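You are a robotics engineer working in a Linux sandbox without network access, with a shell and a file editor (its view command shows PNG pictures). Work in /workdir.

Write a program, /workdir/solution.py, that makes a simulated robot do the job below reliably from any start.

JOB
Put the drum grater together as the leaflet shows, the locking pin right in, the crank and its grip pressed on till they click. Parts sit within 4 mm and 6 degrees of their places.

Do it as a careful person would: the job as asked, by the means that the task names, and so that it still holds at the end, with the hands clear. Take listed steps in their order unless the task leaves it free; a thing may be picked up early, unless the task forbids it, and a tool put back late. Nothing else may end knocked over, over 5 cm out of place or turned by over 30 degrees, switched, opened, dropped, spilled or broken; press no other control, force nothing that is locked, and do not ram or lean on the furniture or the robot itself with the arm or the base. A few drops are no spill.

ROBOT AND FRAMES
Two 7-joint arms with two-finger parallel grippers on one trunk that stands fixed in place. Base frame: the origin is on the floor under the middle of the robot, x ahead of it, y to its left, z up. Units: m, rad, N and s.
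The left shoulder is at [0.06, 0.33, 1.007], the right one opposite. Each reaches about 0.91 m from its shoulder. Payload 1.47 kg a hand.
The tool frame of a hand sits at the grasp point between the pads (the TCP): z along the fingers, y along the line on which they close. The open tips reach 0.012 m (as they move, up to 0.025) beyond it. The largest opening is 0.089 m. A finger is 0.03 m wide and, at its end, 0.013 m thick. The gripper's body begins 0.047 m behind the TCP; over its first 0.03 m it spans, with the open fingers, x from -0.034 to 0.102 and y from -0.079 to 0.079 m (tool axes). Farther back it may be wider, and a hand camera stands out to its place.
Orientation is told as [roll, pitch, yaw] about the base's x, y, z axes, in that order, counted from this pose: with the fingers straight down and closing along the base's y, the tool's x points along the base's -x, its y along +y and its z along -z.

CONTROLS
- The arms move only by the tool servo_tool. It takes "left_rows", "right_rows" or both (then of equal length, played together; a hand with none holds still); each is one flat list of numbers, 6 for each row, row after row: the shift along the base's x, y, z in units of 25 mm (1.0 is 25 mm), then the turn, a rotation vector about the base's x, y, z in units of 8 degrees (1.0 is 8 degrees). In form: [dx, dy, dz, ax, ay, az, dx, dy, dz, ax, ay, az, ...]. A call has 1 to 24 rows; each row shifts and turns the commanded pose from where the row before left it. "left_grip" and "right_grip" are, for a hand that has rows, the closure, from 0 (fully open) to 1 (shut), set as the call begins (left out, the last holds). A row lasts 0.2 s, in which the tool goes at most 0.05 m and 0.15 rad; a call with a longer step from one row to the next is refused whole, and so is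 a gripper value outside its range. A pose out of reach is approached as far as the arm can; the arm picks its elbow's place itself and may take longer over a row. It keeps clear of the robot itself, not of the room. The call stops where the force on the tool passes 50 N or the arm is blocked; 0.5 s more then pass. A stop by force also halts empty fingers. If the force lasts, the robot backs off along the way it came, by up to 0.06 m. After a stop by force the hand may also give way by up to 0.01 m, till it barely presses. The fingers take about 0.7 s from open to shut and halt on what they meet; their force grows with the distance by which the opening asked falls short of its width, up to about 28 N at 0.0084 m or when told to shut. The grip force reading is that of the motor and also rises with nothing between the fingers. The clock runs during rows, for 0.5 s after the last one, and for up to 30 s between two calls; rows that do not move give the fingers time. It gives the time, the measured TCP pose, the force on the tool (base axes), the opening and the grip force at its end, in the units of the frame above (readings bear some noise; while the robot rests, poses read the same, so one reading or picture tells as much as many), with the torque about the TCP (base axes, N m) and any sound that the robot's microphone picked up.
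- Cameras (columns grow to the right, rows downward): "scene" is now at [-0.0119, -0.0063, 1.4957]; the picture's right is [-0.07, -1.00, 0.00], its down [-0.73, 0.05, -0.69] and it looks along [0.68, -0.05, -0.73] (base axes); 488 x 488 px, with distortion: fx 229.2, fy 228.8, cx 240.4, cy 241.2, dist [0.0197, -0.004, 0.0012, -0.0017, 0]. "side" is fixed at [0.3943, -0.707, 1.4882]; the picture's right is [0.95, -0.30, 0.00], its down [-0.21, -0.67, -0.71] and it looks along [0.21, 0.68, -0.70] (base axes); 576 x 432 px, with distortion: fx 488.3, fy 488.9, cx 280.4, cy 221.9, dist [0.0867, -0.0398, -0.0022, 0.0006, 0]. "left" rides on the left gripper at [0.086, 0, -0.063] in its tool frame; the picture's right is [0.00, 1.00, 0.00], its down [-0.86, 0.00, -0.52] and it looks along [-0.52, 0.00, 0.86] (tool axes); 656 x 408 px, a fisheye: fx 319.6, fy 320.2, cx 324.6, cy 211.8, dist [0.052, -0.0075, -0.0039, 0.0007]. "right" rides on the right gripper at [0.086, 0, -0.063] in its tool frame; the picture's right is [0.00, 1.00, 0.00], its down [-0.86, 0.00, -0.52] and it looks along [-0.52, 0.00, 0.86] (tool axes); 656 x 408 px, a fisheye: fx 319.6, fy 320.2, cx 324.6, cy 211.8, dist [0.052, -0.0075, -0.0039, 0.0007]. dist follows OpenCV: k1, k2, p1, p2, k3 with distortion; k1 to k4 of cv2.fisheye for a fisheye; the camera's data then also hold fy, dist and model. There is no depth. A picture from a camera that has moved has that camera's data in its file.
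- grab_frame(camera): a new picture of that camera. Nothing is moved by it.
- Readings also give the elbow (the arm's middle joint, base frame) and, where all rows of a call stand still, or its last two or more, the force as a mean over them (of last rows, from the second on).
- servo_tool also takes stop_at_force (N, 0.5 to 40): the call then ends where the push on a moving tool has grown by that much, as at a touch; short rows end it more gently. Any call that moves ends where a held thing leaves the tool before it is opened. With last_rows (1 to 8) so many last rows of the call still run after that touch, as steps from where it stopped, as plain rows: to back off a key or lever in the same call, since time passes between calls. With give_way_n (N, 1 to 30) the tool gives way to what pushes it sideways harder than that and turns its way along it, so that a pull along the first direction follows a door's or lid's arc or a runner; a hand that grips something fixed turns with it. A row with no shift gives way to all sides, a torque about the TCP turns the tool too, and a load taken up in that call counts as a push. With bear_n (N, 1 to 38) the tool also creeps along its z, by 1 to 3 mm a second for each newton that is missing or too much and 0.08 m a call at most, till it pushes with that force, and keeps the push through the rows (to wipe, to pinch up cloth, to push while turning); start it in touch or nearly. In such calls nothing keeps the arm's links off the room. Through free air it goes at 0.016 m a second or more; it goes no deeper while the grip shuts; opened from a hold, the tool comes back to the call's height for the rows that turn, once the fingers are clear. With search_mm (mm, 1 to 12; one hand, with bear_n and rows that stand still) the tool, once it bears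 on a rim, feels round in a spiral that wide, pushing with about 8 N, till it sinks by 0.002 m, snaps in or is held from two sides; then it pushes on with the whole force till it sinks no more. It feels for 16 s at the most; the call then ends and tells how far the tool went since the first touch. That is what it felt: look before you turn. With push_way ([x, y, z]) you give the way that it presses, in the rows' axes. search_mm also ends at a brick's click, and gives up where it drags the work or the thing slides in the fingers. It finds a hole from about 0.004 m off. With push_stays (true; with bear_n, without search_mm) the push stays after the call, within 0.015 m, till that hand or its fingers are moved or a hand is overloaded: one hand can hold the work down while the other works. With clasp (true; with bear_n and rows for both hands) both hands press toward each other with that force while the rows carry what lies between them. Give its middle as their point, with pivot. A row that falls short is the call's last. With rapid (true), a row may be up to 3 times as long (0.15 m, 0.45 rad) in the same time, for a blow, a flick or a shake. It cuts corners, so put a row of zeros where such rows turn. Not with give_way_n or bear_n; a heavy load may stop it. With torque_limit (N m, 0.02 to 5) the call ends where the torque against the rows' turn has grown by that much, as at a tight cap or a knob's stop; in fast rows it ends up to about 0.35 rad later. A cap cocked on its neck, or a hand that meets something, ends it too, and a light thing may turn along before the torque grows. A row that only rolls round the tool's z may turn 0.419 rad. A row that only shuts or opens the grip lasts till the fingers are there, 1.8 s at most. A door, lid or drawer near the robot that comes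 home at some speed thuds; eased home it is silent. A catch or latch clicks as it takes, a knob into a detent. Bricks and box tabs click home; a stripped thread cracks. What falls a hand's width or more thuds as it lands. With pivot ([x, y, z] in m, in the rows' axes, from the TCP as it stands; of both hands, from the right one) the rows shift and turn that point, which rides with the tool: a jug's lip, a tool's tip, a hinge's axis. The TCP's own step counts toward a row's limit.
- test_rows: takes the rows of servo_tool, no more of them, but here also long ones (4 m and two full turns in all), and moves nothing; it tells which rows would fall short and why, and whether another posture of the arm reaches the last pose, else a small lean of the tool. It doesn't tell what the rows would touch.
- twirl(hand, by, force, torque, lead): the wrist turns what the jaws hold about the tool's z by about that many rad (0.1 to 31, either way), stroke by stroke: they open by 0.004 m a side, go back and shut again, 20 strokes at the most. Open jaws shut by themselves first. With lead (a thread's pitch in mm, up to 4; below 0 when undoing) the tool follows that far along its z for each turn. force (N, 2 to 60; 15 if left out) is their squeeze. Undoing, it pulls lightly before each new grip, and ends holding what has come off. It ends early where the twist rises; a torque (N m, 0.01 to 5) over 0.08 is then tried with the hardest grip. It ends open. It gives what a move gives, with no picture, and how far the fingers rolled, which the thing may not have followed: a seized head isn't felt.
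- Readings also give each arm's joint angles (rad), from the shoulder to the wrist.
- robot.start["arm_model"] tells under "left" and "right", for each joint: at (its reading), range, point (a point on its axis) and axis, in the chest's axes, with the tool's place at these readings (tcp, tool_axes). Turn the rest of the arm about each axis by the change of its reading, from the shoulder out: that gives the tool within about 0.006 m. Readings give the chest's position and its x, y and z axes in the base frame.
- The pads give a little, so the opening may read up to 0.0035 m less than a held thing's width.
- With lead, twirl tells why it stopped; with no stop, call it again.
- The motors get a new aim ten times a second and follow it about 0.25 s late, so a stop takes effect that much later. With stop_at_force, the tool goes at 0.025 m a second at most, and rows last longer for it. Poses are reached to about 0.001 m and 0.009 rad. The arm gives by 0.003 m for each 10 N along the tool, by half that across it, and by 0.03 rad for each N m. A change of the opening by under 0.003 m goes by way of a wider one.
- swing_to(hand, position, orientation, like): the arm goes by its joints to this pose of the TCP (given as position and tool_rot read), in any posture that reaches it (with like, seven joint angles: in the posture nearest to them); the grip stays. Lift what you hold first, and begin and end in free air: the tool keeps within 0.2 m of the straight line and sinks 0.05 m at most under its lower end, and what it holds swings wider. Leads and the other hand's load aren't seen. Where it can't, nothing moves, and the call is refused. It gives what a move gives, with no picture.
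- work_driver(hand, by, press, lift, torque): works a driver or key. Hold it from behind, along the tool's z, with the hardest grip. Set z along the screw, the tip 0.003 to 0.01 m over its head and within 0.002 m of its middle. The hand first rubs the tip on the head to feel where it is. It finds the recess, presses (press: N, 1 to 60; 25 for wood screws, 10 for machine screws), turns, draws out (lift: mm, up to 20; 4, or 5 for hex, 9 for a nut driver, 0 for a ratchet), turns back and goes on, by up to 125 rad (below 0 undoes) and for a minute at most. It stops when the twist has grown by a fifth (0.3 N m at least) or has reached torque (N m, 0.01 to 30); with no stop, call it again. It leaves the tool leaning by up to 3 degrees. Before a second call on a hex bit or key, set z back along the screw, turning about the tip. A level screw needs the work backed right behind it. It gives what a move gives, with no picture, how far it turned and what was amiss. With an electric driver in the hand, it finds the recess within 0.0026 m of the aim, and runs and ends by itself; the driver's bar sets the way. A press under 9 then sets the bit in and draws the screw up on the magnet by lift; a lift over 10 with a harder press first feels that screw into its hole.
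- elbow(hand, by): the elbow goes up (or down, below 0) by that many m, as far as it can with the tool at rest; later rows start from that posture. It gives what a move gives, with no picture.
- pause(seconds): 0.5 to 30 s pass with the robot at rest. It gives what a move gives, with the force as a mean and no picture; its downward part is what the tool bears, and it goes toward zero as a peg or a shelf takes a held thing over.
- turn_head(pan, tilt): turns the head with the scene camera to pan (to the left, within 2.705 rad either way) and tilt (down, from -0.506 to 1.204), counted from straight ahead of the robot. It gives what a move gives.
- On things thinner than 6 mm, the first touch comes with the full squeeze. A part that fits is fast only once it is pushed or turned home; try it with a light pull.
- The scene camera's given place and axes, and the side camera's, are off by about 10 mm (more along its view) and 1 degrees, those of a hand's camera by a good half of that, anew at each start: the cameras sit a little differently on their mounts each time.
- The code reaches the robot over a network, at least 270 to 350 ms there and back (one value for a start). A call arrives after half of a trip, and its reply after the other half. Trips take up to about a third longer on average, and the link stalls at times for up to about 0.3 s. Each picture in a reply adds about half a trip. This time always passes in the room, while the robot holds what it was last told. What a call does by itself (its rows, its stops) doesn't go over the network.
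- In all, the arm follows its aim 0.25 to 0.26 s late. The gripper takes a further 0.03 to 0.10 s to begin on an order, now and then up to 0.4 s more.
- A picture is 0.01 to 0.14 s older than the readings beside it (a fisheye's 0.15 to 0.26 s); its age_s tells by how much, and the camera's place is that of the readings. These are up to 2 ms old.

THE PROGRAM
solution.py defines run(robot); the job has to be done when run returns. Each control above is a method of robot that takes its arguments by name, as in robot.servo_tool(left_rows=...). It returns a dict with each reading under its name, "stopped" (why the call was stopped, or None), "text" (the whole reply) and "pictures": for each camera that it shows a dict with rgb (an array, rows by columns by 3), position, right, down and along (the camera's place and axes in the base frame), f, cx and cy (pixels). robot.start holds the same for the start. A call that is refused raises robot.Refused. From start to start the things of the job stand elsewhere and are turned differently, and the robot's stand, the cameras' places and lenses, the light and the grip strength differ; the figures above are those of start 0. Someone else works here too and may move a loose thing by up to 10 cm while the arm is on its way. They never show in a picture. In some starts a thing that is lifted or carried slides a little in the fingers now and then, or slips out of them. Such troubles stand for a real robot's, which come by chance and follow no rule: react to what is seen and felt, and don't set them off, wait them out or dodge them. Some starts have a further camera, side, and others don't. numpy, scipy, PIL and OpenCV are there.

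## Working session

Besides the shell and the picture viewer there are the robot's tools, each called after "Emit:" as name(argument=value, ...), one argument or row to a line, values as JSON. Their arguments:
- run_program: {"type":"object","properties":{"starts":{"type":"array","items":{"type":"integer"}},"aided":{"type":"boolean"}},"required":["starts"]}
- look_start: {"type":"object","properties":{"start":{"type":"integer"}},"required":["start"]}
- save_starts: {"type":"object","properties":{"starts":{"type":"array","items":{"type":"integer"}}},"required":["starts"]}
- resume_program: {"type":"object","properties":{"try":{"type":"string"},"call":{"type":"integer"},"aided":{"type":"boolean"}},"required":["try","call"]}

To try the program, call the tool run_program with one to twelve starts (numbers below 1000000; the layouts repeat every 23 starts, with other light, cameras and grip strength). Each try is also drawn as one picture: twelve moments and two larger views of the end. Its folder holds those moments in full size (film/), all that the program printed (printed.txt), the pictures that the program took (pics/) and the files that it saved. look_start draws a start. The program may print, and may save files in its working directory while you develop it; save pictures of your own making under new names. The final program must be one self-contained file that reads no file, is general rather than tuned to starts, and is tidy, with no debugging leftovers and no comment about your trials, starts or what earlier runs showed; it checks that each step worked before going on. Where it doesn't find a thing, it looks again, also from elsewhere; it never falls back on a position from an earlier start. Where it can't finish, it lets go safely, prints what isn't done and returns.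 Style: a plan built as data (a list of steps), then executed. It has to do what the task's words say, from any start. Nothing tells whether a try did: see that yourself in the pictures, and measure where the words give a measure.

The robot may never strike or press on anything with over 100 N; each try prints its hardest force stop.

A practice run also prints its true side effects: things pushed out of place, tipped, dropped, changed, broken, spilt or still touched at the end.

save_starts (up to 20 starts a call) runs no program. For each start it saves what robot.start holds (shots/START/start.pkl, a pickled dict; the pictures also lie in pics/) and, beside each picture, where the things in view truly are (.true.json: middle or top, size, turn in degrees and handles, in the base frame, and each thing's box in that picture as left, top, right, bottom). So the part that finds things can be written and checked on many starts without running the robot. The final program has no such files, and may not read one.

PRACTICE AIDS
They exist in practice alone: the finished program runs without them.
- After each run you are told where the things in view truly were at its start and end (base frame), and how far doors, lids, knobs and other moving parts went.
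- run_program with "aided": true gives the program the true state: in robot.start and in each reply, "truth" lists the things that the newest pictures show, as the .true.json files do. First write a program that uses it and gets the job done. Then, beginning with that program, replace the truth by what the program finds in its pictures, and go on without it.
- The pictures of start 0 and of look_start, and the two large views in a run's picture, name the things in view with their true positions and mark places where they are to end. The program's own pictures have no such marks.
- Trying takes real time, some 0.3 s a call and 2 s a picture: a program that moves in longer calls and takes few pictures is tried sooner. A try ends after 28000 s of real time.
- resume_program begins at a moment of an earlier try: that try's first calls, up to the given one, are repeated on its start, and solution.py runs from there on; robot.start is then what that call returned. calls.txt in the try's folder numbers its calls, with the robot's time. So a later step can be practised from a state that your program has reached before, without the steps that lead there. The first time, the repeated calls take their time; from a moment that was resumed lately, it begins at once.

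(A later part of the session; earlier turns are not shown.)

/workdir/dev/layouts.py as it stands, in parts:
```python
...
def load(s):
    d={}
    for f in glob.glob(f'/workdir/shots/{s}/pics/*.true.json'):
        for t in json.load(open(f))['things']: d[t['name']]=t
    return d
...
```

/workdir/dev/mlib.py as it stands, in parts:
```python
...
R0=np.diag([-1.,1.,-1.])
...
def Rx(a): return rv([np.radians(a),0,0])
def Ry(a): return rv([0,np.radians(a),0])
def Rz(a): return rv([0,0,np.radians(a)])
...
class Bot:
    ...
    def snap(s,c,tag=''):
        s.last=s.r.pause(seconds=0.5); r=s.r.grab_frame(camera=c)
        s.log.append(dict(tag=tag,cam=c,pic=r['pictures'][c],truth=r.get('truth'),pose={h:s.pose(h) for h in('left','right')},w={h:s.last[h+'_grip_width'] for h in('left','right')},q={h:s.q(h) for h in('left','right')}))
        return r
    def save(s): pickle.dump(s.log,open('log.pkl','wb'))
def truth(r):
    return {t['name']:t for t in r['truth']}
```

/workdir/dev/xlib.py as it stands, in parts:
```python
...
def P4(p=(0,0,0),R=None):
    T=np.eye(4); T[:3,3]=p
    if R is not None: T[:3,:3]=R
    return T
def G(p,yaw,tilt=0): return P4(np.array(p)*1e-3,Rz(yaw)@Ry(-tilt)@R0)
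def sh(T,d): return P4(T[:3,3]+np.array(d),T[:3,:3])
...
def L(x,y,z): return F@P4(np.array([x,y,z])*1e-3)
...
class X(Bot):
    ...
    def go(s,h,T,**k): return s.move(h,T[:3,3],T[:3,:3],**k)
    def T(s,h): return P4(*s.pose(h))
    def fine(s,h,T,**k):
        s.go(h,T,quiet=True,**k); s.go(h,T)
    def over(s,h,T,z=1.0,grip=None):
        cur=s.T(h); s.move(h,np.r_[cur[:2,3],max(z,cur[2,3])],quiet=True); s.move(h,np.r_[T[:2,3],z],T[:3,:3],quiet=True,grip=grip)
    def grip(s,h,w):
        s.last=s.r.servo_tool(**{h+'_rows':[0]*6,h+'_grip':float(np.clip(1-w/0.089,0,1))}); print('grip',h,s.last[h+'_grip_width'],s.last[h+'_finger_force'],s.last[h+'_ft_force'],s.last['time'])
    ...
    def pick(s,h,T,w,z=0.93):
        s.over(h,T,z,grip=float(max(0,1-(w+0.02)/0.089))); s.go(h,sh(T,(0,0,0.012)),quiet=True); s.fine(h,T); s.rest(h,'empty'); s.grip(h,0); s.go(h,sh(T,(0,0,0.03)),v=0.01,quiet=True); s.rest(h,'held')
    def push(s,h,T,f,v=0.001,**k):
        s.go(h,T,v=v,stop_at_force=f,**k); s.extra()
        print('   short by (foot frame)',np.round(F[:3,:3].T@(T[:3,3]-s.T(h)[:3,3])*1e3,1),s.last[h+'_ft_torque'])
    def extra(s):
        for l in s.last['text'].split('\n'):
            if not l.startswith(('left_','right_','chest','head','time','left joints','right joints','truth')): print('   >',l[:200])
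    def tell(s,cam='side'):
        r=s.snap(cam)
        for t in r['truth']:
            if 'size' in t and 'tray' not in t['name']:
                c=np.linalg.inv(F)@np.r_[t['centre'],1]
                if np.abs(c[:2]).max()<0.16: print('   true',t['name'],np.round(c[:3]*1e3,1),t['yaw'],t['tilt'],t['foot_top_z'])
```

View /workdir/pics/z.png

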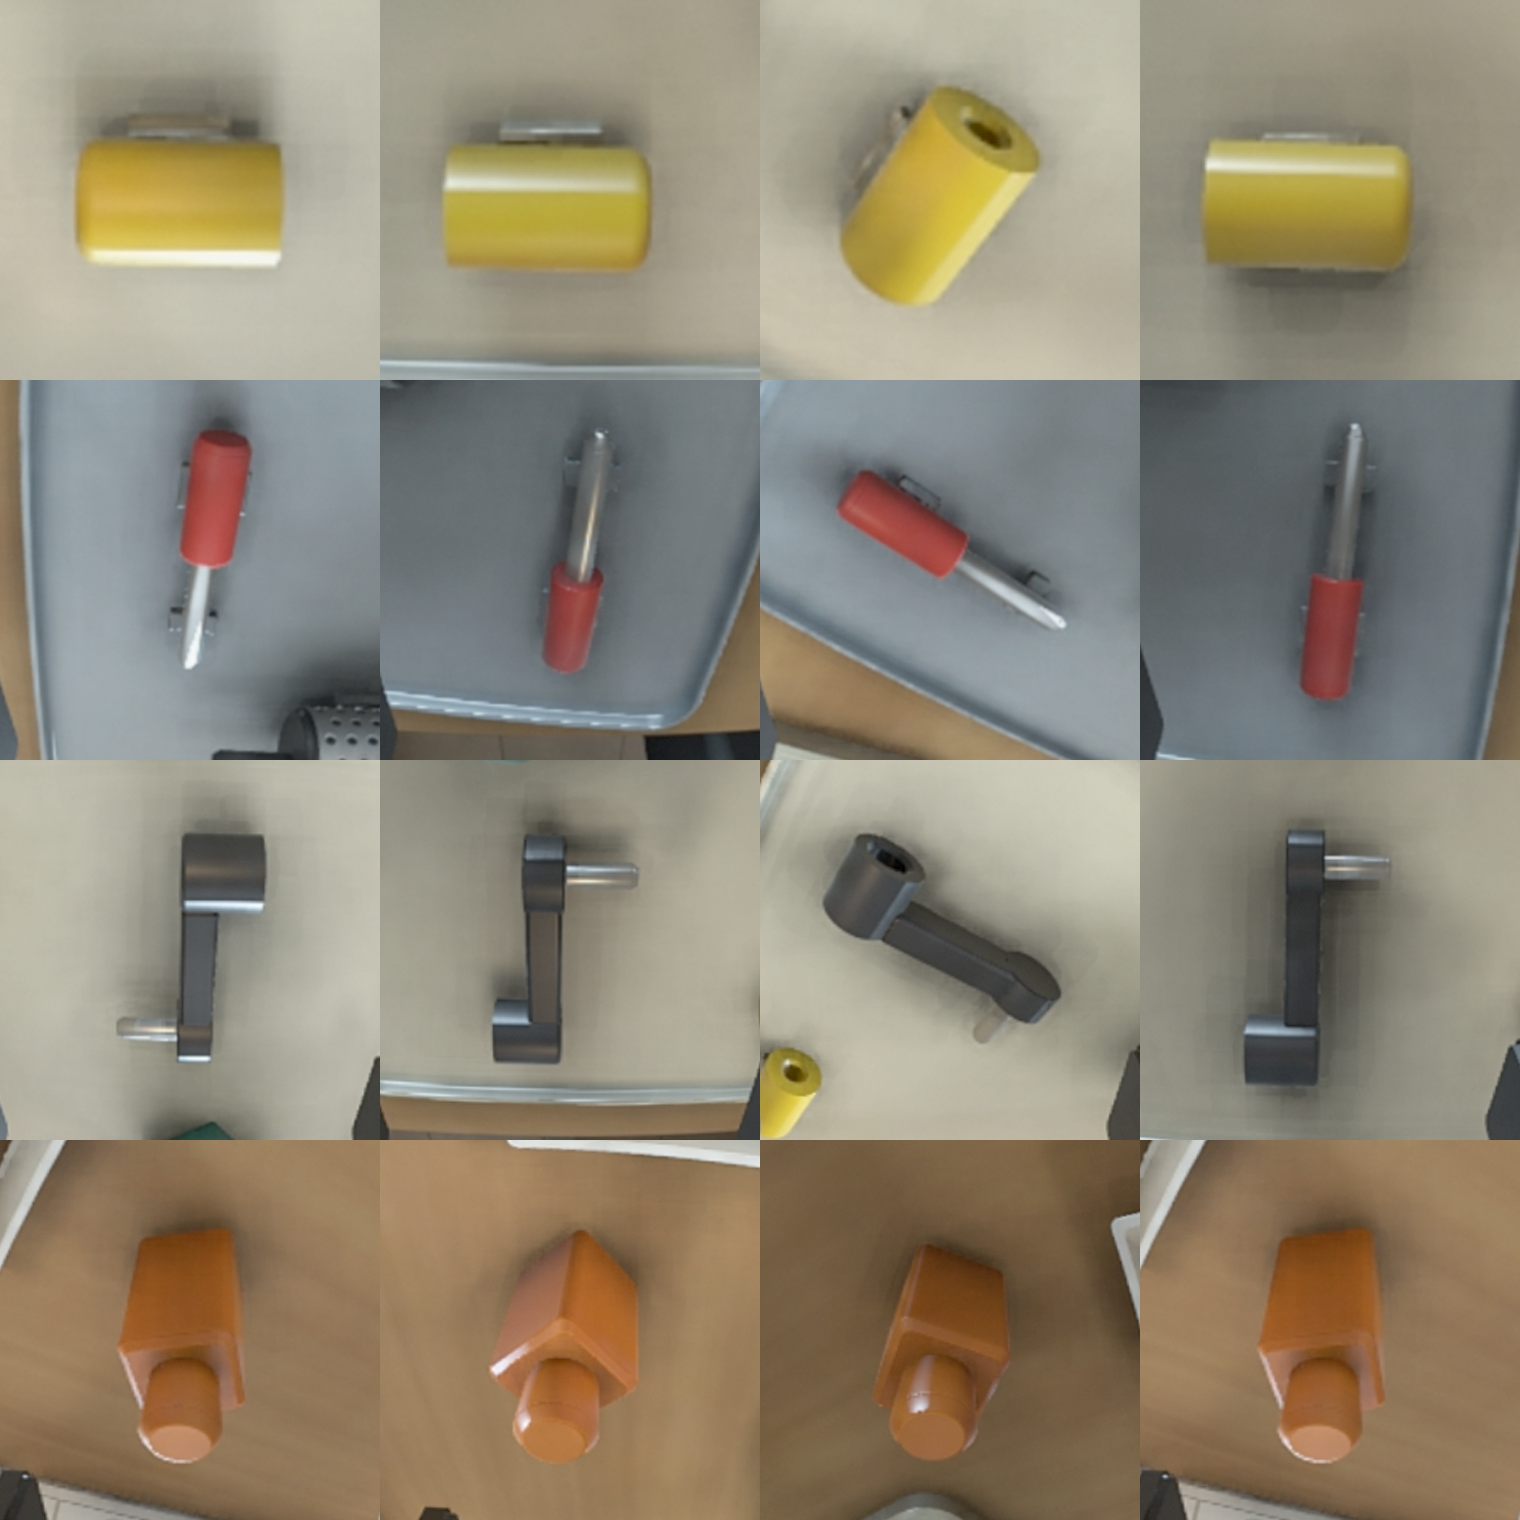

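```bash
cd /workdir
cat > dev/e8.py <<'E'
def rest(robot):
    b=X(robot); h='right'
    gr=P4((0.4768,-0.465,0.7557),Rz(-91.5))
    g=P4((0.004,0,-0.0045),Ry(15)@Rz(180)@R0)@P4((0,0,-0.0235))
    b.pick(h,gr@g,0.023,0.92); t=L(112,-14.6,84.5)@g
    b.over(h,sh(t,0.05*ex),0.9); b.fine(h,sh(t,0.03*ex)); b.snap(h,'grip')
    for d in(0.018,0.010,0.005,0.002,0,-0.002,-0.004,-0.007):
        b.push(h,sh(t,d*ex),20,v=0.001)
    b.tell()
    t=L(112,0,84)@P4(R=Rx(13.6))@g
    b.go(h,t,v=0.003); b.rest(h)
    for d in(0.003,0.005,0.007):
        b.push(h,sh(t,d*ex),5,v=0.001)
    b.tell(); b.grip(h,0.04); b.go(h,sh(b.T(h),0.05*ex)); b.snap(h,'grip'); b.tell()
    b.save()
def slide(robot):
    b=X(robot); T=truth(robot.start); f=T['grater foot']; c=np.array(f['centre']); h='left' if c[1]>0 else 'right'
    Fo=P4((c[0],c[1],0.74),Rz(f['yaw'])); d=(-90-f['yaw']+180)%360-180
    yaw=min((0,90,180,270),key=lambda a:abs((f['yaw']+a+d/2)%360-(150 if h=='left' else 210)))
    g=G((24,0,22+23.6),yaw)
    b.over(h,Fo@g,0.92,grip=1); b.fine(h,sh(Fo@g,(0,0,0.026))); b.rest(h); b.snap(h,'key'); b.go(h,Fo@g,v=0.002,stop_at_force=12); b.rest(h)
    goal=np.array([0.55,c[1]*0.5,0.74]); n=4
    if b.T(h)[2,3]>(Fo@g)[2,3]+0.006: b.save(); return
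    for i in range(1,n+1):
        t=P4(Fo[:3,3]+(goal-Fo[:3,3])*i/n,Rz(f['yaw']+d*i/n))@g
        b.go(h,t,v=0.008,w=0.07); print('    ',b.last[h+'_ft_torque'])
    b.rest(h); b.go(h,t@P4(R=Rz(np.sign(d)*4))); b.rest(h); b.go(h,sh(b.T(h),(0,0,0.04)),v=0.003,stop_at_force=20); print(truth(b.snap(h))['grater foot']); b.save()
def run(robot):
    if robot.start['time']>250: rest(robot)
    else: slide(robot)
E
sed -i 's/if not quiet: print(h,.at.,p1,.err./if not quiet: print(h[0],"err"/; s/,.q.,np.round(s.q(h),2),.F./,"F"/' dev/mlib.py; grep -n "not quiet" dev/mlib.py
sed -i "s/print('   short by (foot frame)'.*/pass/" dev/xlib.py
cat dev/kin.py dev/mlib.py dev/armblob.py dev/xlib.py dev/e8.py > solution.py
```

```text
44:        if not quiet: print(h[0],"err",np.round((p1-p)*1000,1),np.round(np.degrees(Rot.from_matrix(R1@R.T).magnitude()),2),"F",s.last[h+'_ft_force'],'w',s.last[h+'_grip_width'],'t',s.last['time'])
```

Emit:
resume_program(
  try="010_start11",
  call=191,
  aided=true,
)

```text
start 11: the program ran to its end; ended at 368 s after 39 calls; force stops 0; side effects: none; picture: runs/014_start11/film.png
truly, at the start (base frame, m): grater foot middle [0.5, -0.023, 0.762], turned -81.0 degrees; catch tub middle [0.677, 0.314, 0.769], turned -35.0 degrees; grater column middle [0.463, 0.363, 0.792], turned 161.0 degrees; grater housing middle [0.628, -0.358, 0.804], turned -145.0 degrees; locking pin middle [0.486, 0.187, 0.752], turned -97.0 degrees; grater drum middle [0.572, 0.258, 0.767], turned 3.0 degrees; feed hopper middle [0.703, -0.018, 0.757], turned -150.0 degrees; food pusher middle [0.667, -0.178, 0.781], turned 128.0 degrees; grater crank middle [0.5, -0.368, 0.756], turned -1.0 degrees; crank grip middle [0.477, -0.465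, 0.756], turned 89.0 degrees; drum tray middle [0.587, 0.251, 0.746], turned -97.0 degrees; crank tray middle [0.593, -0.407, 0.746], turned -91.0 degrees
truly, at the end (base frame, m): grater foot middle [0.498, -0.022, 0.762], turned -81.0 degrees; catch tub middle [0.488, 0.035, 0.781], turned -82.0 degrees; grater column middle [0.501, -0.046, 0.804], turned 99.0 degrees; grater housing middle [0.501, -0.046, 0.88], turned -81.0 degrees; grater drum middle [0.501, -0.044, 0.885], turned -171.0 degrees; feed hopper middle [0.703, -0.018, 0.757], turned -150.0 degrees; food pusher middle [0.667, -0.178, 0.781], turned 128.0 degrees; grater crank middle [0.512, -0.114, 0.854], turned -1.0 degrees; crank grip middle [0.516, -0.134, 0.823], turned 9.0 degrees; crank tray middle [0.594, -0.407, 0.746], turned -91.0 degrees; drum tray middle [0.587, 0.251, 0.746], turned -97.0 degrees; grater leaflet middle [0.925, -0.063, 0.873], turned -84.0 degrees
.3] w 0.0425 t 317.0
rest empty [0.0, -0.1, 1.3] [-0.03, -0.01, 0.0] 0.0425
grip right 0.0231 28.0 [-0.3, -0.7, 1.1] 320.0
rest held [0.1, -0.2, -0.6] [0.01, 0.0, -0.02] 0.0231
r err [-0.9  0.5  0.4] 0.26 F [0.1, 0.4, -0.2] w 0.0231 t 330.5
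r err [1.8 1.1 0.4] 0.37 F [-0.1, 0.1, -0.5] w 0.0231 t 335.7
r err [-0.7 -0.7  0. ] 0.33 F [0.8, 0.1, 1.9] w 0.0231 t 338.1
r err [0.7 0.4 0.2] 0.33 F [0.0, 0.4, 0.5] w 0.0231 t 340.2
r err [-0.9 -0.3 -0.1] 0.38 F [0.2, -0.8, -0.2] w 0.0231 t 341.9
r err [0.8 0.1 0. ] 0.26 F [-0.4, -0.7, -0.7] w 0.0231 t 343.4
r err [ 0.  -0.   0.1] 0.35 F [-0.3, -0.8, -0.1] w 0.0231 t 344.8
r err [ 0.2 -1.1  1. ] 0.48 F [2.1, -3.3, 0.8] w 0.0231 t 346.4
   > heard: snap
r err [ 1.8 -2.9  1. ] 0.33 F [1.4, -6.7, 3.1] w 0.0231 t 348.4
   true grater foot [ 0.2  0.9 22. ] -81.0 0 [0.74, 0.784]
   true catch tub [-57.6  -0.2  41. ] -82.0 0 [0.756, 0.806]
   true grater column [24.4  0.1 64. ] 99.0 2 [0.756, 0.853]
   true grater housing [ 21.3  -0.4 140. ] -81.0 1 [0.82, 0.941]
   true grater drum [ 17.2  -0.8 147. ] -171.0 91 [0.859, 0.914]
   true grater crank [ 88.1  -6.8 115. ] -175.0 91 [0.811, 0.9]
   true crank grip [107.4 -12.9  85. ] 106.0 91 [0.813, 0.836]
r err [-1.2  3.6 -0.2] 0.29 F [0.8, -2.5, 2.3] w 0.0231 t 352.0
rest  [0.5, -2.2, 3.3] [0.16, 0.04, 0.01] 0.0231
r err [-1.6  1.3 -1.1] 0.27 F [0.6, 0.4, 1.8] w 0.0231 t 355.9
r err [-0.9  0.6 -0.9] 0.38 F [-0.4, 1.6, 0.7] w 0.0231 t 357.6
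r err [0.8 0.9 0. ] 0.43 F [-1.7, 2.7, -1.3] w 0.0231 t 359.2
   true grater foot [ 0.2  0.9 22. ] -81.0 0 [0.74, 0.784]
   true catch tub [-57.6  -0.2  41. ] -82.0 0 [0.756, 0.806]
   true grater column [26.5  0.8 65. ] 99.0 3 [0.756, 0.853]
   true grater housing [ 29.7   1.3 141. ] -81.0 2 [0.819, 0.943]
   true grater drum [ 27.5   0.6 146. ] -171.0 91 [0.862, 0.911]
   true grater crank [ 98.5   1.7 115. ] 134.0 91 [0.812, 0.897]
   true crank grip [117.8   1.7  83. ] 13.0 91 [0.809, 0.837]
grip right 0.0396 0.0 [0.3, -0.2, -0.3] 362.4
r err [-0.1  1.8 -0.2] 0.11 F [-0.2, -0.3, -0.1] w 0.0396 t 363.6
   true grater foot [ 0.2  0.9 22. ] -81.0 0 [0.74, 0.784]
   true catch tub [-57.6  -0.2  41. ] -82.0 0 [0.756, 0.806]
   true grater column [24.4  0.1 64. ] 99.0 0 [0.756, 0.852]
   true grater housing [2.44e+01 1.00e-01 1.40e+02] -81.0 0 [0.82, 0.94]
   true grater drum [ 22.4   0.4 145. ] -171.0 90 [0.862, 0.908]
   true grater crank [ 93.3   0.5 114. ] -1.0 90 [0.811, 0.897]
   true crank grip [113.7   1.3  83. ] 9.0 90 [0.809, 0.837]
```

Emit:
run_program(
  starts=[10],
  aided=true,
)

```text
start 10: the program ran to its end; ended at 16 s after 9 calls; force stops 0; side effects: grater foot is still touched; picture: runs/015_start10/film.png
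truly, at the start (base frame, m): grater foot middle [0.608, -0.128, 0.762], turned 178.0 degrees; catch tub middle [0.779, 0.046, 0.765], turned 152.0 degrees; grater column middle [0.722, 0.177, 0.792], turned 97.0 degrees; grater housing middle [0.724, -0.423, 0.804], turned -32.0 degrees; locking pin middle [0.522, 0.127, 0.752], turned -83.0 degrees; grater drum middle [0.589, 0.216, 0.767], turned 113.0 degrees; feed hopper middle [0.569, -0.433, 0.761], turned -179.0 degrees; food pusher middle [0.585, -0.533, 0.781], turned -33.0 degrees; grater crank middle [0.511, -0.32, 0.756], turned 2.0 degrees; crank grip middle [0.495, -0.418, 0.756], turned 96.0 degrees; drum tray middle [0.605, 0.213, 0.746], turned -83.0 degrees; crank tray middle [0.607, -0.353, 0.746], turned -88.0 degrees
truly, at the end (base frame, m): grater foot middle [0.608, -0.128, 0.762], turned 178.0 degrees; catch tub middle [0.779, 0.046, 0.765], turned 152.0 degrees; grater column middle [0.722, 0.177, 0.792], turned 97.0 degrees; grater housing middle [0.724, -0.423, 0.804], turned -32.0 degrees; locking pin middle [0.522, 0.127, 0.752], turned -83.0 degrees; grater drum middle [0.589, 0.216, 0.767], turned 113.0 degrees; feed hopper middle [0.569, -0.433, 0.761], turned -179.0 degrees; food pusher middle [0.585, -0.533, 0.781], turned -33.0 degrees; grater crank middle [0.511, -0.32, 0.756], turned 2.0 degrees; crank grip middle [0.495, -0.418, 0.756], turned 96.0 degrees; crank tray middle [0.607, -0.353, 0.746], turned -88.0 degrees; drum tray middle [0.605, 0.213, 0.746], turned -83.0 degrees; grater leaflet middle [0.95, -0.063, 0.873], turned -89.0 degrees
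r err [-0.8 -0.5 -1. ] 0.12 F [0.3, 0.4, 0.0] w 0.0 t 9.1
rest  [-0.6, 0.2, 0.1] [-0.01, 0.0, 0.0] 0.0
stopped stopped in row 6 (right hand): the force on the tool changed by as much as was asked; the commanded pose now lies on the row's line, as far along as the tool got
r err [-0.2 -0.7 20.8] 0.12 F [-0.9, 0.0, 1.3] w 0.0 t 14.4
rest  [0.3, -0.1, 0.2] [-0.02, 0.07, 0.0] 0.0
```

```bash
cd /workdir && cat > dev/e9.py <<'E'
def run(robot):
    b=X(robot); h='right'; T0=b.T(h); print(T0[:3,3])
    b.last=robot.servo_tool(right_rows=[0]*30,bear_n=15,search_mm=3); b.extra(); print(b.T(h)[:3,3],b.last['right_ft_force'],b.last['time'])
    b.snap(h,'key')
    b.go(h,sh(T0,(0,0,0.01)),v=0.005)
    Fo=P4((0.608,-0.128,0.74),Rz(178))
    for dx,dy in((0.002,0),(-0.002,0),(0,0.003),(0,-0.003)):
        t=Fo@G((24+dx*1e3,dy*1e3,44+23.6),0)
        b.fine(h,sh(t,(0,0,0.002))); b.go(h,sh(t,(0,0,-0.012)),v=0.001,stop_at_force=4,quiet=True); print((np.linalg.inv(Fo)@b.T(h))[:3,3]*1e3-[24,0,23.6],b.last['right_ft_force'])
    b.go(h,sh(T0,(0,0,0.03))); b.save()
E
cat dev/kin.py dev/mlib.py dev/armblob.py dev/xlib.py dev/e9.py > solution.py; tail -2 runs/015_start10/calls.txt
```

```text
8 14.4 s servo_tool
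9 15.8 s pause
```

Emit:
resume_program(
  try="015_start10",
  call=9,
  aided=true,
)

```text
start 10: the program ran to its end; ended at 44 s after 17 calls; force stops 0; side effects: none; picture: runs/016_start10/film.png
truly, at the start (base frame, m): grater foot middle [0.608, -0.128, 0.762], turned 178.0 degrees; catch tub middle [0.779, 0.046, 0.765], turned 152.0 degrees; grater column middle [0.722, 0.177, 0.792], turned 97.0 degrees; grater housing middle [0.724, -0.423, 0.804], turned -32.0 degrees; locking pin middle [0.522, 0.127, 0.752], turned -83.0 degrees; grater drum middle [0.589, 0.216, 0.767], turned 113.0 degrees; feed hopper middle [0.569, -0.433, 0.761], turned -179.0 degrees; food pusher middle [0.585, -0.533, 0.781], turned -33.0 degrees; grater crank middle [0.511, -0.32, 0.756], turned 2.0 degrees; crank grip middle [0.495, -0.418, 0.756], turned 96.0 degrees; drum tray middle [0.605, 0.213, 0.746], turned -83.0 degrees; crank tray middle [0.607, -0.353, 0.746], turned -88.0 degrees
truly, at the end (base frame, m): grater foot middle [0.608, -0.128, 0.762], turned 178.0 degrees; catch tub middle [0.779, 0.046, 0.765], turned 152.0 degrees; grater column middle [0.722, 0.177, 0.792], turned 97.0 degrees; grater housing middle [0.724, -0.423, 0.804], turned -32.0 degrees; locking pin middle [0.522, 0.127, 0.752], turned -83.0 degrees; grater drum middle [0.589, 0.216, 0.767], turned 113.0 degrees; feed hopper middle [0.569, -0.433, 0.761], turned -179.0 degrees; food pusher middle [0.585, -0.533, 0.781], turned -33.0 degrees; grater crank middle [0.511, -0.32, 0.756], turned 2.0 degrees; crank grip middle [0.495, -0.418, 0.756], turned 96.0 degrees; crank tray middle [0.607, -0.353, 0.746], turned -88.0 degrees; drum tray middle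 [0.605, 0.213, 0.746], turned -83.0 degrees; grater leaflet middle [0.95, -0.063, 0.873], turned -89.0 degrees
[ 0.5843 -0.1271  0.8065]
   > the right tool went since the first touch: [-0.0019, -0.0008, -0.0261]
   > stopped in row 5 (right hand): it sank and bears again, or is held from two sides; the commanded pose is now the measured one
[ 0.5823 -0.1282  0.7804] [0.8, -0.5, 1.4] 19.7
r err [ 0.5 -0.5 -0.4] 0.06 F [-0.4, 0.0, -0.4] w 0.0001 t 24.0
r err [0.6 0.1 0.6] 0.21 F [-1.0, -0.2, -0.4] w 0.0001 t 26.1
[ 2.0330208  -0.49176024 31.4       ] [1.2, -0.6, 0.6]
r err [-1.1  0.5 -0.7] 0.16 F [-0.6, 0.0, -0.8] w 0.0001 t 31.9
stopped stopped in row 6 (right hand): the force on the tool changed by as much as was asked; the commanded pose now lies on the row's line, as far along as the tool got
[-0.85474275 -0.89278603 43.7       ] [-0.7, 0.2, -0.9]
r err [-0.8  0.3 -0.2] 0.16 F [-0.6, 0.5, -0.1] w 0.0001 t 36.0
stopped stopped in row 7 (right hand): the force on the tool changed by as much as was asked; the commanded pose now lies on the row's line, as far along as the tool got
[ 1.04283036  2.07524636 41.7       ] [-0.2, -1.0, 0.2]
r err [ 0.1  1.  -0.2] 0.31 F [-0.2, -0.3, -0.3] w 0.0001 t 40.3
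stopped stopped in row 6 (right hand): the force on the tool changed by as much as was asked; the commanded pose now lies on the row's line, as far along as the tool got
[-0.2608187  -3.57369152 43.        ] [-0.7, -0.1, 0.3]
r err [ 1.1  0.6 -0.6] 0.33 F [0.0, -0.4, -0.2] w 0.0001 t 43.5
```

```bash
cd /workdir && cat > dev/e9.py <<'E'
def run(robot):
    b=X(robot); h='right'; b.go(h,sh(b.T(h),(0,0,0.004)),v=0.004); T0=b.T(h)
    Fo=P4((0.608,-0.128,0.74),Rz(178)); g=np.linalg.inv(Fo)@T0; goal=np.array([0.55,-0.06,0.74]); n=4; d=92
    for i in range(1,n+1):
        t=P4(Fo[:3,3]+(goal-Fo[:3,3])*i/n,Rz(178+d*i/n))@g
        b.go(h,t,v=0.008,w=0.08); print('    ',b.last[h+'_ft_torque'])
    b.rest(h); print(truth(b.snap(h))['grater foot'])
    b.last=robot.servo_tool(right_rows=[0]*30,give_way_n=2); b.extra(); b.rest(h); print(np.linalg.inv(t)@b.T(h))
    b.go(h,sh(b.T(h),(0,0,0.04)),v=0.003,stop_at_force=20); print(truth(b.snap(h))['grater foot']); b.save()
E
cat dev/kin.py dev/mlib.py dev/armblob.py dev/xlib.py dev/e9.py > solution.py; sed -n 9,12p runs/016_start10/calls.txt
```

```text
9 15.7 s pause
10 19.7 s servo_tool
11 21.0 s pause
12 21.4 s grab_frame
```

Emit:
resume_program(
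  try="016_start10",
  call=10,
  aided=true,
)

```text
start 10: the program ran to its end; ended at 42 s after 13 calls; force stops 0; side effects: none; picture: runs/017_start10/film.png
truly, at the start (base frame, m): grater foot middle [0.608, -0.128, 0.762], turned 178.0 degrees; catch tub middle [0.779, 0.046, 0.765], turned 152.0 degrees; grater column middle [0.722, 0.177, 0.792], turned 97.0 degrees; grater housing middle [0.724, -0.423, 0.804], turned -32.0 degrees; locking pin middle [0.522, 0.127, 0.752], turned -83.0 degrees; grater drum middle [0.589, 0.216, 0.767], turned 113.0 degrees; feed hopper middle [0.569, -0.433, 0.761], turned -179.0 degrees; food pusher middle [0.585, -0.533, 0.781], turned -33.0 degrees; grater crank middle [0.511, -0.32, 0.756], turned 2.0 degrees; crank grip middle [0.495, -0.418, 0.756], turned 96.0 degrees; drum tray middle [0.605, 0.213, 0.746], turned -83.0 degrees; crank tray middle [0.607, -0.353, 0.746], turned -88.0 degrees
truly, at the end (base frame, m): grater foot middle [0.552, -0.063, 0.762], turned -93.0 degrees; catch tub middle [0.779, 0.046, 0.765], turned 152.0 degrees; grater column middle [0.722, 0.177, 0.792], turned 97.0 degrees; grater housing middle [0.724, -0.423, 0.804], turned -32.0 degrees; locking pin middle [0.522, 0.127, 0.752], turned -83.0 degrees; grater drum middle [0.589, 0.216, 0.767], turned 113.0 degrees; feed hopper middle [0.569, -0.433, 0.761], turned -179.0 degrees; food pusher middle [0.585, -0.533, 0.781], turned -33.0 degrees; grater crank middle [0.511, -0.32, 0.756], turned 2.0 degrees; crank grip middle [0.495, -0.418, 0.756], turned 96.0 degrees; crank tray middle [0.607, -0.353, 0.746], turned -88.0 degrees; drum tray middle [0.605, 0.213, 0.746], turned -83.0 degrees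; grater leaflet middle [0.95, -0.063, 0.873], turned -89.0 degrees
r err [ 0.5 -0.1 -1. ] 0.11 F [0.4, -0.9, -0.2] w 0.0001 t 20.9
r err [ 0.4 -1.2  0.2] 1.92 F [3.0, -2.1, -0.2] w 0.0001 t 23.1
     [-0.22, -0.76, -1.17]
r err [ 0.7 -0.1  0.4] 0.2 F [1.9, -1.1, 1.9] w 0.0001 t 25.3
     [-0.29, 0.45, -1.14]
r err [-1.5  0.5  0.5] 0.16 F [1.8, -1.9, 2.6] w 0.0001 t 27.4
     [-0.41, 0.77, -1.19]
r err [ 1.2 -1.2  0.7] 0.33 F [3.1, -3.9, 0.3] w 0.0001 t 29.4
     [-0.06, 0.37, -1.04]
rest  [2.8, -3.1, 0.2] [-0.33, -0.32, -1.12] 0.0001
{'name': 'grater foot', 'centre': [0.554, -0.061, 0.762], 'size': [0.2, 0.13, 0.044], 'yaw': -95.0, 'tilt': 0, 'foot_top_z': [0.74, 0.784]}
rest  [-2.2, -1.6, 0.1] [0.02, 0.01, -0.03] 0.0001
[[ 9.99875106e-01 -1.55078829e-02 -3.04593081e-03 -8.24214697e-04]
 [ 1.55077174e-02  9.99879745e-01 -7.79318484e-05  7.22114223e-04]
 [ 3.04677308e-03  3.06866809e-05  9.99995358e-01 -7.96190412e-04]
 [ 0.00000000e+00  0.00000000e+00  0.00000000e+00  1.00000000e+00]]
r err [ 0.7 -1.2  1.2] 0.35 F [-0.3, -0.9, 0.1] w 0.0001 t 39.5
{'name': 'grater foot', 'centre': [0.552, -0.063, 0.762], 'size': [0.2, 0.13, 0.044], 'yaw': -93.0, 'tilt': 0, 'foot_top_z': [0.74, 0.784]}
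```

```bash
cd /workdir
python3 - <<'E'
import pickle,numpy as np
np.set_printoptions(precision=3,suppress=True,linewidth=150)
s=pickle.load(open('/workdir/shots/11/start.pkl','rb'))
print(s.keys())
for h in('left','right'):
    m=s['arm_model'][h]
    for k in m: print(h,k,np.array(m[k]).tolist())
print(s['pictures']['left'].keys())
for n in range(0,23,3):
    s=pickle.load(open(f'/workdir/shots/{n}/start.pkl','rb')); print(n,s['left_position'],s['right_position'],s['left_joint angles'],s['right_joint angles'],s['chest position'],list(s['pictures']))
E
cat > dev/e9.py <<'E'
def run(robot):
    b=X(robot)
    for rows in ([4,0,0,0,0,0],[4,0,0,0,0,0, 0,0,0,0,0,-10, 0,0,0,0,0,-10],[4,0,0,0,0,0, 0,0,0,0,0,20, 0,0,0,0,0,20],[8,0,-8,0,0,0,16,0,0,0,0,0],[0,-14,2,0,0,0]):
        r=robot.test_rows(left_rows=rows); print({k:v for k,v in r.items()})
    r=robot.elbow(hand='right',by=0.3); print(r['text'][:900])
    r=robot.swing_to(hand='left',position=[0.45,0.35,1.05],orientation=[0,0,3.14],like=[0,0,0,1.8,0,1.2,0]); print(r['time'],r['left_joint angles'],r['left_position'],r['left_tool_rot'],r['stopped'])
    r=robot.swing_to(hand='right',position=[0.45,-0.35,1.05],orientation=[0,0,3.14],like=[0,0,0,1.8,0,1.2,0]); print(r['time'],r['right_joint angles'],r['right_position'],r['right_tool_rot'],r['stopped'])
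E
cat dev/kin.py dev/mlib.py dev/armblob.py dev/xlib.py dev/e9.py > solution.py
```

```text
dict_keys(['stopped', 'text', 'time', 'left_position', 'left_tool_rot', 'left_ft_force', 'left_ft_torque', 'left_grip_width', 'left_finger_force', 'left_joint angles', 'left_elbow', 'right_position', 'right_tool_rot', 'right_ft_force', 'right_ft_torque', 'right_grip_width', 'right_finger_force', 'right_joint angles', 'right_elbow', 'chest position', 'chest axes', 'head pan, tilt', 'pictures', 'arm_model'])
left at [1.40726, -0.48538, -0.97686, 2.22564, -0.42237, 1.23273, -2.50455]
left range [[-3.05433, 3.05433], [-2.02458, 2.05949], [-3.05433, 3.05433], [-0.05236, 3.15905], [-3.05433, 3.05433], [-1.65806, 3.10669], [-3.05433, 3.05433]]
left point [[0.06, 0.33, 0.0], [0.06, 0.33, 0.0], [0.0377, 0.4649, 0.2592], [0.0849, 0.4463, 0.2729], [0.3825, 0.2659, 0.226], [0.3825, 0.2659, 0.226], [0.4436, 0.2207, 0.129]]
left axis [[0.0, 0.0, -1.0], [0.9867, 0.1628, 0.0], [0.0759, -0.4603, -0.8845], [0.4328, 0.8143, -0.3867], [-0.7587, 0.5607, 0.3316], [0.5944, 0.8042, 0.0], [-0.0001, 0.0, 1.0]]
left slides [False, False, False, False, False, False, False]
left tcp [0.4436, 0.2207, -0.0208]
left tool_axes [[-1.0, -0.0006, -0.0001], [-0.0006, 1.0, 0.0], [0.0001, 0.0, -1.0]]
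right at [1.44496, -0.4023, -0.89012, 2.14833, -0.32428, 1.27043, -2.44713]
right range [[-3.05433, 3.05433], [-2.02458, 2.05949], [-3.05433, 3.05433], [-0.05236, 3.15905], [-3.05433, 3.05433], [-1.65806, 3.10669], [-3.05433, 3.05433]]
right point [[0.06, -0.33, 0.0], [0.06, -0.33, 0.0], [0.0456, -0.4438, 0.2696], [0.0899, -0.4188, 0.2825], [0.3737, -0.2143, 0.2514], [0.3737, -0.2143, 0.2514], [0.4321, -0.1657, 0.1544]]
right axis [[0.0, 0.0, 1.0], [-0.9921, 0.1256, 0.0], [-0.0492, -0.3884, 0.9202], [-0.5346, 0.7885, 0.3043], [0.7337, 0.6116, -0.2959], [-0.6404, 0.7681, -0.0002], [0.0001, -0.0001, -1.0]]
right slides [False, False, False, False, False, False, False]
right tcp [0.4321, -0.1657, 0.0046]
right tool_axes [[-1.0, -0.0004, -0.0001], [-0.0004, 1.0, -0.0001], [0.0001, -0.0001, -1.0]]
dict_keys(['position', 'right', 'down', 'along', 'f', 'cx', 'cy', 'fy', 'dist', 'model', 'age_s', 'rgb'])
0 [0.4347, 0.1594, 1.0301] [0.3816, -0.2621, 1.0921] [0.695, -0.232, -0.239, 2.096, -0.058, 1.272, -2.663] [1.297, -0.761, -0.703, 2.124, -0.464, 1.637, -2.429] [0.0001, 0.0001, 1.0069] ['scene', 'right', 'left', 'side']
3 [0.448, 0.1155, 1.0296] [0.4136, -0.2077, 1.0559] [0.717, -0.12, -0.201, 1.991, -0.024, 1.269, -2.616] [1.391, -0.579, -0.81, 2.122, -0.412, 1.454, -2.421] [0.0, 0.0001, 1.0071] ['scene', 'right', 'left', 'side']
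6 [0.4801, 0.2341, 1.0123] [0.5014, -0.2589, 1.0157] [1.59, -0.485, -1.155, 2.056, -0.456, 1.321, -2.538] [1.258, -0.208, -1.018, 2.011, -0.187, 1.246, -2.831] [-0.0, 0.0001, 1.007] ['scene', 'right', 'left', 'side']
9 [0.4588, 0.1883, 1.0609] [0.4314, -0.1677, 1.0689] [1.176, -0.265, -0.731, 1.97, -0.18, 1.374, -2.644] [1.475, -0.429, -0.862, 1.998, -0.325, 1.438, -2.438] [0.0001, -0.0001, 1.0068] ['scene', 'right', 'left', 'side']
12 [0.4422, 0.1363, 1.0085] [0.4236, -0.2781, 1.0278] [0.901, -0.176, -0.401, 2.094, -0.073, 1.21, -2.611] [1.496, -0.857, -0.958, 2.187, -0.667, 1.548, -2.375] [0.0001, 0.0, 1.007] ['scene', 'right', 'left', 'side']
15 [0.4285, 0.1749, 1.001] [0.4525, -0.6653, 1.0833] [0.677, -0.264, -0.253, 2.208, -0.07, 1.19, -2.683] [-0.475, 0.138, -0.257, 1.545, 0.035, 1.463, 2.409] [0.0001, 0.0002, 1.0069] ['scene', 'right', 'left', 'side']
18 [0.4322, 0.1663, 1.0392] [0.4154, -0.2042, 1.0284] [0.693, -0.253, -0.246, 2.089, -0.063, 1.299, -2.67] [1.389, -0.567, -0.838, 2.189, -0.419, 1.374, -2.417] [0.0001, 0.0, 1.0068] ['scene', 'right', 'left', 'side']
21 [0.4405, 0.1417, 1.0071] [0.4353, -0.157, 1.0242] [0.698, -0.178, -0.222, 2.112, -0.042, 1.204, -2.646] [1.45, -0.37, -0.881, 2.098, -0.293, 1.297, -2.457] [0.0, -0.0, 1.007] ['scene', 'right', 'left', 'side']
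```

Emit:
run_program(
  starts=[0],
  aided=true,
)

```text
start 0: the program ran to its end; ended at 12 s after 8 calls; force stops 0; side effects: none; picture: runs/018_start0/film.png
truly, at the start (base frame, m): grater foot middle [0.693, -0.039, 0.762], turned 167.0 degrees; catch tub middle [0.842, 0.344, 0.769], turned 4.0 degrees; grater column middle [0.527, -0.045, 0.788], turned 9.0 degrees; grater housing middle [0.872, 0.075, 0.8], turned 72.0 degrees; locking pin middle [0.621, 0.226, 0.752], turned -85.0 degrees; grater drum middle [0.691, 0.313, 0.767], turned 96.0 degrees; feed hopper middle [0.784, -0.294, 0.761], turned -68.0 degrees; food pusher middle [0.722, -0.416, 0.785], turned -79.0 degrees; grater crank middle [0.641, -0.292, 0.756], turned -13.0 degrees; crank grip middle [0.598, -0.381, 0.756], turned 76.0 degrees; drum tray middle [0.706, 0.309, 0.746], turned -85.0 degrees
truly, at the end (base frame, m): grater foot middle [0.693, -0.039, 0.762], turned 167.0 degrees; catch tub middle [0.842, 0.344, 0.769], turned 4.0 degrees; grater column middle [0.527, -0.045, 0.788], turned 9.0 degrees; grater housing middle [0.872, 0.075, 0.8], turned 72.0 degrees; locking pin middle [0.621, 0.226, 0.752], turned -85.0 degrees; grater drum middle [0.691, 0.313, 0.767], turned 96.0 degrees; feed hopper middle [0.784, -0.294, 0.761], turned -68.0 degrees; food pusher middle [0.722, -0.416, 0.785], turned -79.0 degrees; grater crank middle [0.641, -0.292, 0.756], turned -13.0 degrees; crank grip middle [0.598, -0.381, 0.756], turned 76.0 degrees; drum tray middle [0.706, 0.309, 0.746], turned -85.0 degrees; crank tray middle [0.724, -0.35, 0.746], turned -103.0 degrees
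[0.74, 0.784]}, {'name': 'catch tub', 'centre': [0.842, 0.344, 0.769], 'size': [0.056, 0.108, 0.05], 'yaw': 4.0, 'tilt': 0, 'foot_top_z': [0.744, 0.794]}, {'name': 'grater column', 'centre': [0.527, -0.045, 0.788], 'size': [0.03, 0.03, 0.096], 'yaw': 9.0, 'tilt': 0, 'foot_top_z': [0.74, 0.836]}, {'name': 'grater housing', 'centre': [0.872, 0.075, 0.8], 'size': [0.088, 0.058, 0.12], 'yaw': 72.0, 'tilt': 0, 'foot_top_z': [0.74, 0.86]}, {'name': 'locking pin', 'centre': [0.621, 0.226, 0.752], 'size': [0.015, 0.015, 0.082], 'yaw': -85.0, 'tilt': 90, 'foot_top_z': [0.744, 0.759]}, {'name': 'grater drum', 'centre': [0.691, 0.313, 0.767], 'size': [0.046, 0.046, 0.135], 'yaw': 96.0, 'tilt': 90, 'foot_top_z': [0.744, 0.79]}, {'name': 'feed hopper', 'centre': [0.784, -0.294, 0.761], 'size': [0.092, 0.058, 0.034], 'yaw': -68.0, 'tilt': 0, 'foot_top_z': [0.744, 0.778]}, {'name': 'food pusher', 'centre': [0.722, -0.416, 0.785], 'size': [0.035, 0.035, 0.082], 'yaw': -79.0, 'tilt': 0, 'foot_top_z': [0.744, 0.826]}, {'name': 'grater crank', 'centre': [0.641, -0.292, 0.756], 'size': [0.085, 0.023, 0.046], 'yaw': -13.0, 'tilt': 90, 'foot_top_z': [0.744, 0.767]}, {'name': 'crank grip', 'centre': [0.598, -0.381, 0.756], 'size': [0.023, 0.023, 0.038], 'yaw': 76.0, 'tilt': 90, 'foot_top_z': [0.744, 0.767]}, {'name': 'drum tray', 'centre': [0.706, 0.309, 0.746], 'size': [0.26, 0.34, 0.012], 'yaw': -85.0, 'tilt': 0, 'foot_top_z': [0.74, 0.752]}], 'pictures': {}}
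time: 3.5
left_position: [0.4347, 0.1594, 1.0301]
left_tool_rot: [0.0, 0.0, 0.002]
left_ft_force: [-0.4, -0.1, -0.5]
left_ft_torque: [-0.02, 0.04, -0.02]
left_grip_width: 0.0889
left_finger_force: 0.1
left_joint angles: [0.695, -0.232, -0.239, 2.096, -0.058, 1.272, -2.663]
left_elbow: [0.0568, 0.3508, 1.3022]
right_position: [0.3815, -0.2619, 1.0919]
right_tool_rot: [0.001, -0.002, 0.0]
right_ft_force: [0.3, -0.5, 0.6]
right_ft_torque: [-0.01, -0.02, -0.01]
right_grip_width: 0.0887
right_finger_force: 0.0
right_joint angles: [0.735, -0.555, -0.379, 2.149, -0.197, 1.515, -2.723]
right_elbow: [-0.0099, -0.4202, 1.2818]
right hand out of reach, approached as far as the arm can: row 1
chest position: [0.0001, 0.0002, 1.0069]
chest axes: [[1.0, 0.0, 0.0], [0.0, 1.0, 0.0], [0.0, 0.0, 1.0]]
head pan, tilt: [-0.07, 0.815]
7.5 [0.023, -0.302, -0.061, 2.11, -0.023, 1.332, -0.033] [0.4498, 0.3499, 1.05] [-0.003, 0.0, 3.14] None
11.6 [-0.003, -0.3, -0.042, 2.11, -0.012, 1.332, -0.037] [0.4502, -0.3503, 1.0501] [0.0, 0.0, 3.136] None
```

```bash
cd /workdir && head -5 runs/018_start0/printed.txt | sed "s/'truth'.*//" | cut -c1-900; cat runs/018_start0/calls.txt
```

```text
{'stopped': None, 'text': 'every row is in reach', 'every row is in reach': '', 
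{'stopped': None, 'text': 'left hand would fall short: row 2, 3 (row 2: joint 7 at its end (1 is at the shoulder); short by 0.0 m and 0.297 rad; another posture of the arm reaches the last pose)', 'left hand would fall short': 'row 2, 3 (row 2: joint 7 at its end (1 is at the shoulder); short by 0.0 m and 0.297 rad; another posture of the arm reaches the last pose)', 
{'stopped': None, 'text': 'every row is in reach', 'every row is in reach': '', 
{'stopped': None, 'text': 'left hand would fall short: row 2 (row 2: the arm is stretched; short by 0.274 m and 0.0 rad; no clear posture reaches the last pose from here)', 'left hand would fall short': 'row 2 (row 2: the arm is stretched; short by 0.274 m and 0.0 rad; no clear posture reaches the last pose from here)', 
{'stopped': None, 'text': 'left hand would fall short: row 1 (row 1: the arm would meet the other arm; short by 0.034 m and 0.0 rad; no clear posture reaches the last pose from here; it does with the tool turned by [-0.262, 0.0, 0.0] rad about the base axes)', 'left hand would fall short': 'row 1 (row 1: the arm would meet the other arm; short by 0.034 m and 0.0 rad; no clear posture reaches the last pose from here; it does with the tool turned by [-0.262, 0.0, 0.0] rad about the base axes)', 
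1 0.2 s test_rows
2 0.7 s test_rows
3 1.1 s test_rows
4 1.5 s test_rows
5 1.8 s test_rows
6 3.5 s elbow
7 7.5 s swing_to
8 11.6 s swing_to
```

```bash
mkdir -p /workdir/src && cd /workdir/src && cat > a_geometry.py <<'E'
"""Puts the drum grater together.

The hand cameras find the parts by matching edge models of them, and are
calibrated on the way. The foot is slid to a spot that both arms reach, and the
parts are then fitted in the leaflet's order, as PLAN lists them.
Poses are 4 x 4 matrices in the base frame; part drawings are in millimetres.
"""
import itertools
from dataclasses import dataclass, field

import cv2
import numpy as np
from scipy.spatial.transform import Rotation

MM = 1e-3
TABLE = 0.74
TRAY_FLOOR = 4 * MM
HANDS = ("left", "right")
SIDE = {"left": 1, "right": -1}
UP = np.array([0.0, 0.0, 1.0])


class Setback(Exception):
    """A step did not work out; it may be tried again."""


# ---------------------------------------------------------------- geometry

def frame(position=(0, 0, 0), axes=np.eye(3)):
    pose = np.eye(4)
    pose[:3, :3], pose[:3, 3] = axes, position
    return pose


def at(x, y, z):
    """A shift given in millimetres."""
    return frame(np.array([x, y, z]) * MM)


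def turn(vector):
    return frame(axes=cv2.Rodrigues(np.asarray(vector, float))[0])


def rx(degrees):
    return turn([np.radians(degrees), 0, 0])


def ry(degrees):
    return turn([0, np.radians(degrees), 0])


def rz(degrees):
    return turn([0, 0, np.radians(degrees)])


def inv(pose):
    return np.linalg.inv(pose)


def apply(pose, points):
    return points @ pose[:3, :3].T + pose[:3, 3]


def shifted(pose, by):
    return frame(by) @ pose


def rotvec(pose):
    return Rotation.from_matrix(pose[..., :3, :3]).as_rotvec()


def unit(vectors):
    return vectors / (np.linalg.norm(vectors, axis=-1, keepdims=True) + 1e-12)


def length(vector):
    return float(np.linalg.norm(vector))


def wrap(degrees):
    return (degrees + 180) % 360 - 180


def heading(pose):
    return np.degrees(np.arctan2(pose[1, 0], pose[0, 0]))


def angle(a, b):
    """Degrees between two unit vectors."""
    return np.degrees(np.arccos(np.clip(a @ b, -1, 1)))


def swing(a, b):
    """The shortest rotation vector that takes unit vector a to b."""
    axis = np.cross(a, b)
    if length(axis) < 1e-9:
        axis = np.cross(a, [0.6, 0.8, 0] if abs(a[2]) > 0.9 else UP)
    return unit(axis) * np.radians(angle(a, b))


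def tool(position, azimuth, tilt=0):
    """A hand with its camera towards the azimuth, fingers tilted that way."""
    return frame(position) @ rz(azimuth) @ ry(-tilt) @ rx(180)


def line(start, end, step=0.04, spin=0.14, long_way=False):
    """Poses from start to end; the twist may go the long way round."""
    lean = swing(start[:3, 2], end[:3, 2])
    rest = (turn(lean) @ start)[:3, :3].T @ end[:3, :3]
    twist = np.arctan2(rest[1, 0], rest[0, 0])
    if long_way:
        twist -= np.copysign(2 * np.pi, twist)
    way = end[:3, 3] - start[:3, 3]
    count = max(1, int(np.ceil(max(length(way) / step, np.hypot(length(lean), twist) / spin))))
    return [frame(start[:3, 3] + way * s, (turn(lean * s) @ start @ turn(UP * twist * s))[:3, :3])
            for s in np.arange(1, count + 1) / count]


E
cat > ../dev/survey0.py <<'E'
import pickle
CAM=at(86,0,-63)
def from_camera(p,az,tilt):
    T=tool((0,0,0),az,tilt); return frame(np.array(p)-(T@CAM)[:3,3])@T
SURVEY=[((0.56,0.15,1.10),-90,31),((0.72,0.15,1.10),-25,35),((0.72,0.42,1.10),5,35),((0.50,0.42,1.10),15,35)]
def getpose(r,h): return frame(r[h+'_position'],Rotation.from_euler('xyz',r[h+'_tool_rot']).as_matrix()@np.diag([-1.,1,-1]))
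def run(robot):
    r=robot.start; log=[dict(hand=h,pic=r['pictures'][h],tool=getpose(r,h),w=r[h+'_grip_width'],truth=r.get('truth')) for h in HANDS]
    for h in HANDS:
        if r[h+'_joint angles'][6]>0: 
            r=robot.swing_to(hand=h,position=[0.43,0.3*SIDE[h],1.05],orientation=[0,0,0.8*SIDE[h]],like=[0,0,0,1.8,0,1.2,-2])
    for p,az,tilt in SURVEY:
        P={}
        for h in HANDS:
            s=SIDE[h]; P[h]=[getpose(r,h)]+line(getpose(r,h),from_camera((p[0],p[1]*s,p[2]),az*s,tilt))
        n=max(len(x) for x in P.values())+1; rows={}
        for h in HANDS:
            x=P[h]+[P[h][-1]]*(n-len(P[h])); rows[h+'_rows']=[float(v) for a,b in zip(x,x[1:]) for v in np.r_[(b-a)[:3,3]/0.025,rotvec(b@inv(a))/np.radians(8)]]
        r=robot.servo_tool(**rows)
        e=[round(length((getpose(r,h)-P[h][-1])[:3,3])*1e3,1) for h in HANDS]
        if r['stopped'] or max(e)>3: print(r['stopped'],e,r['left_joint angles'],r['right_joint angles'])
        for h in HANDS:
            g=robot.grab_frame(camera=h); log.append(dict(hand=h,pic=g['pictures'][h],tool=getpose(r,h),w=r[h+'_grip_width'],truth=g.get('truth'),q=r[h+'_joint angles']))
    pickle.dump(log,open('log.pkl','wb'))
E
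cd /workdir; cat src/a_geometry.py dev/survey0.py > solution.py
```

```text
(no output)
```

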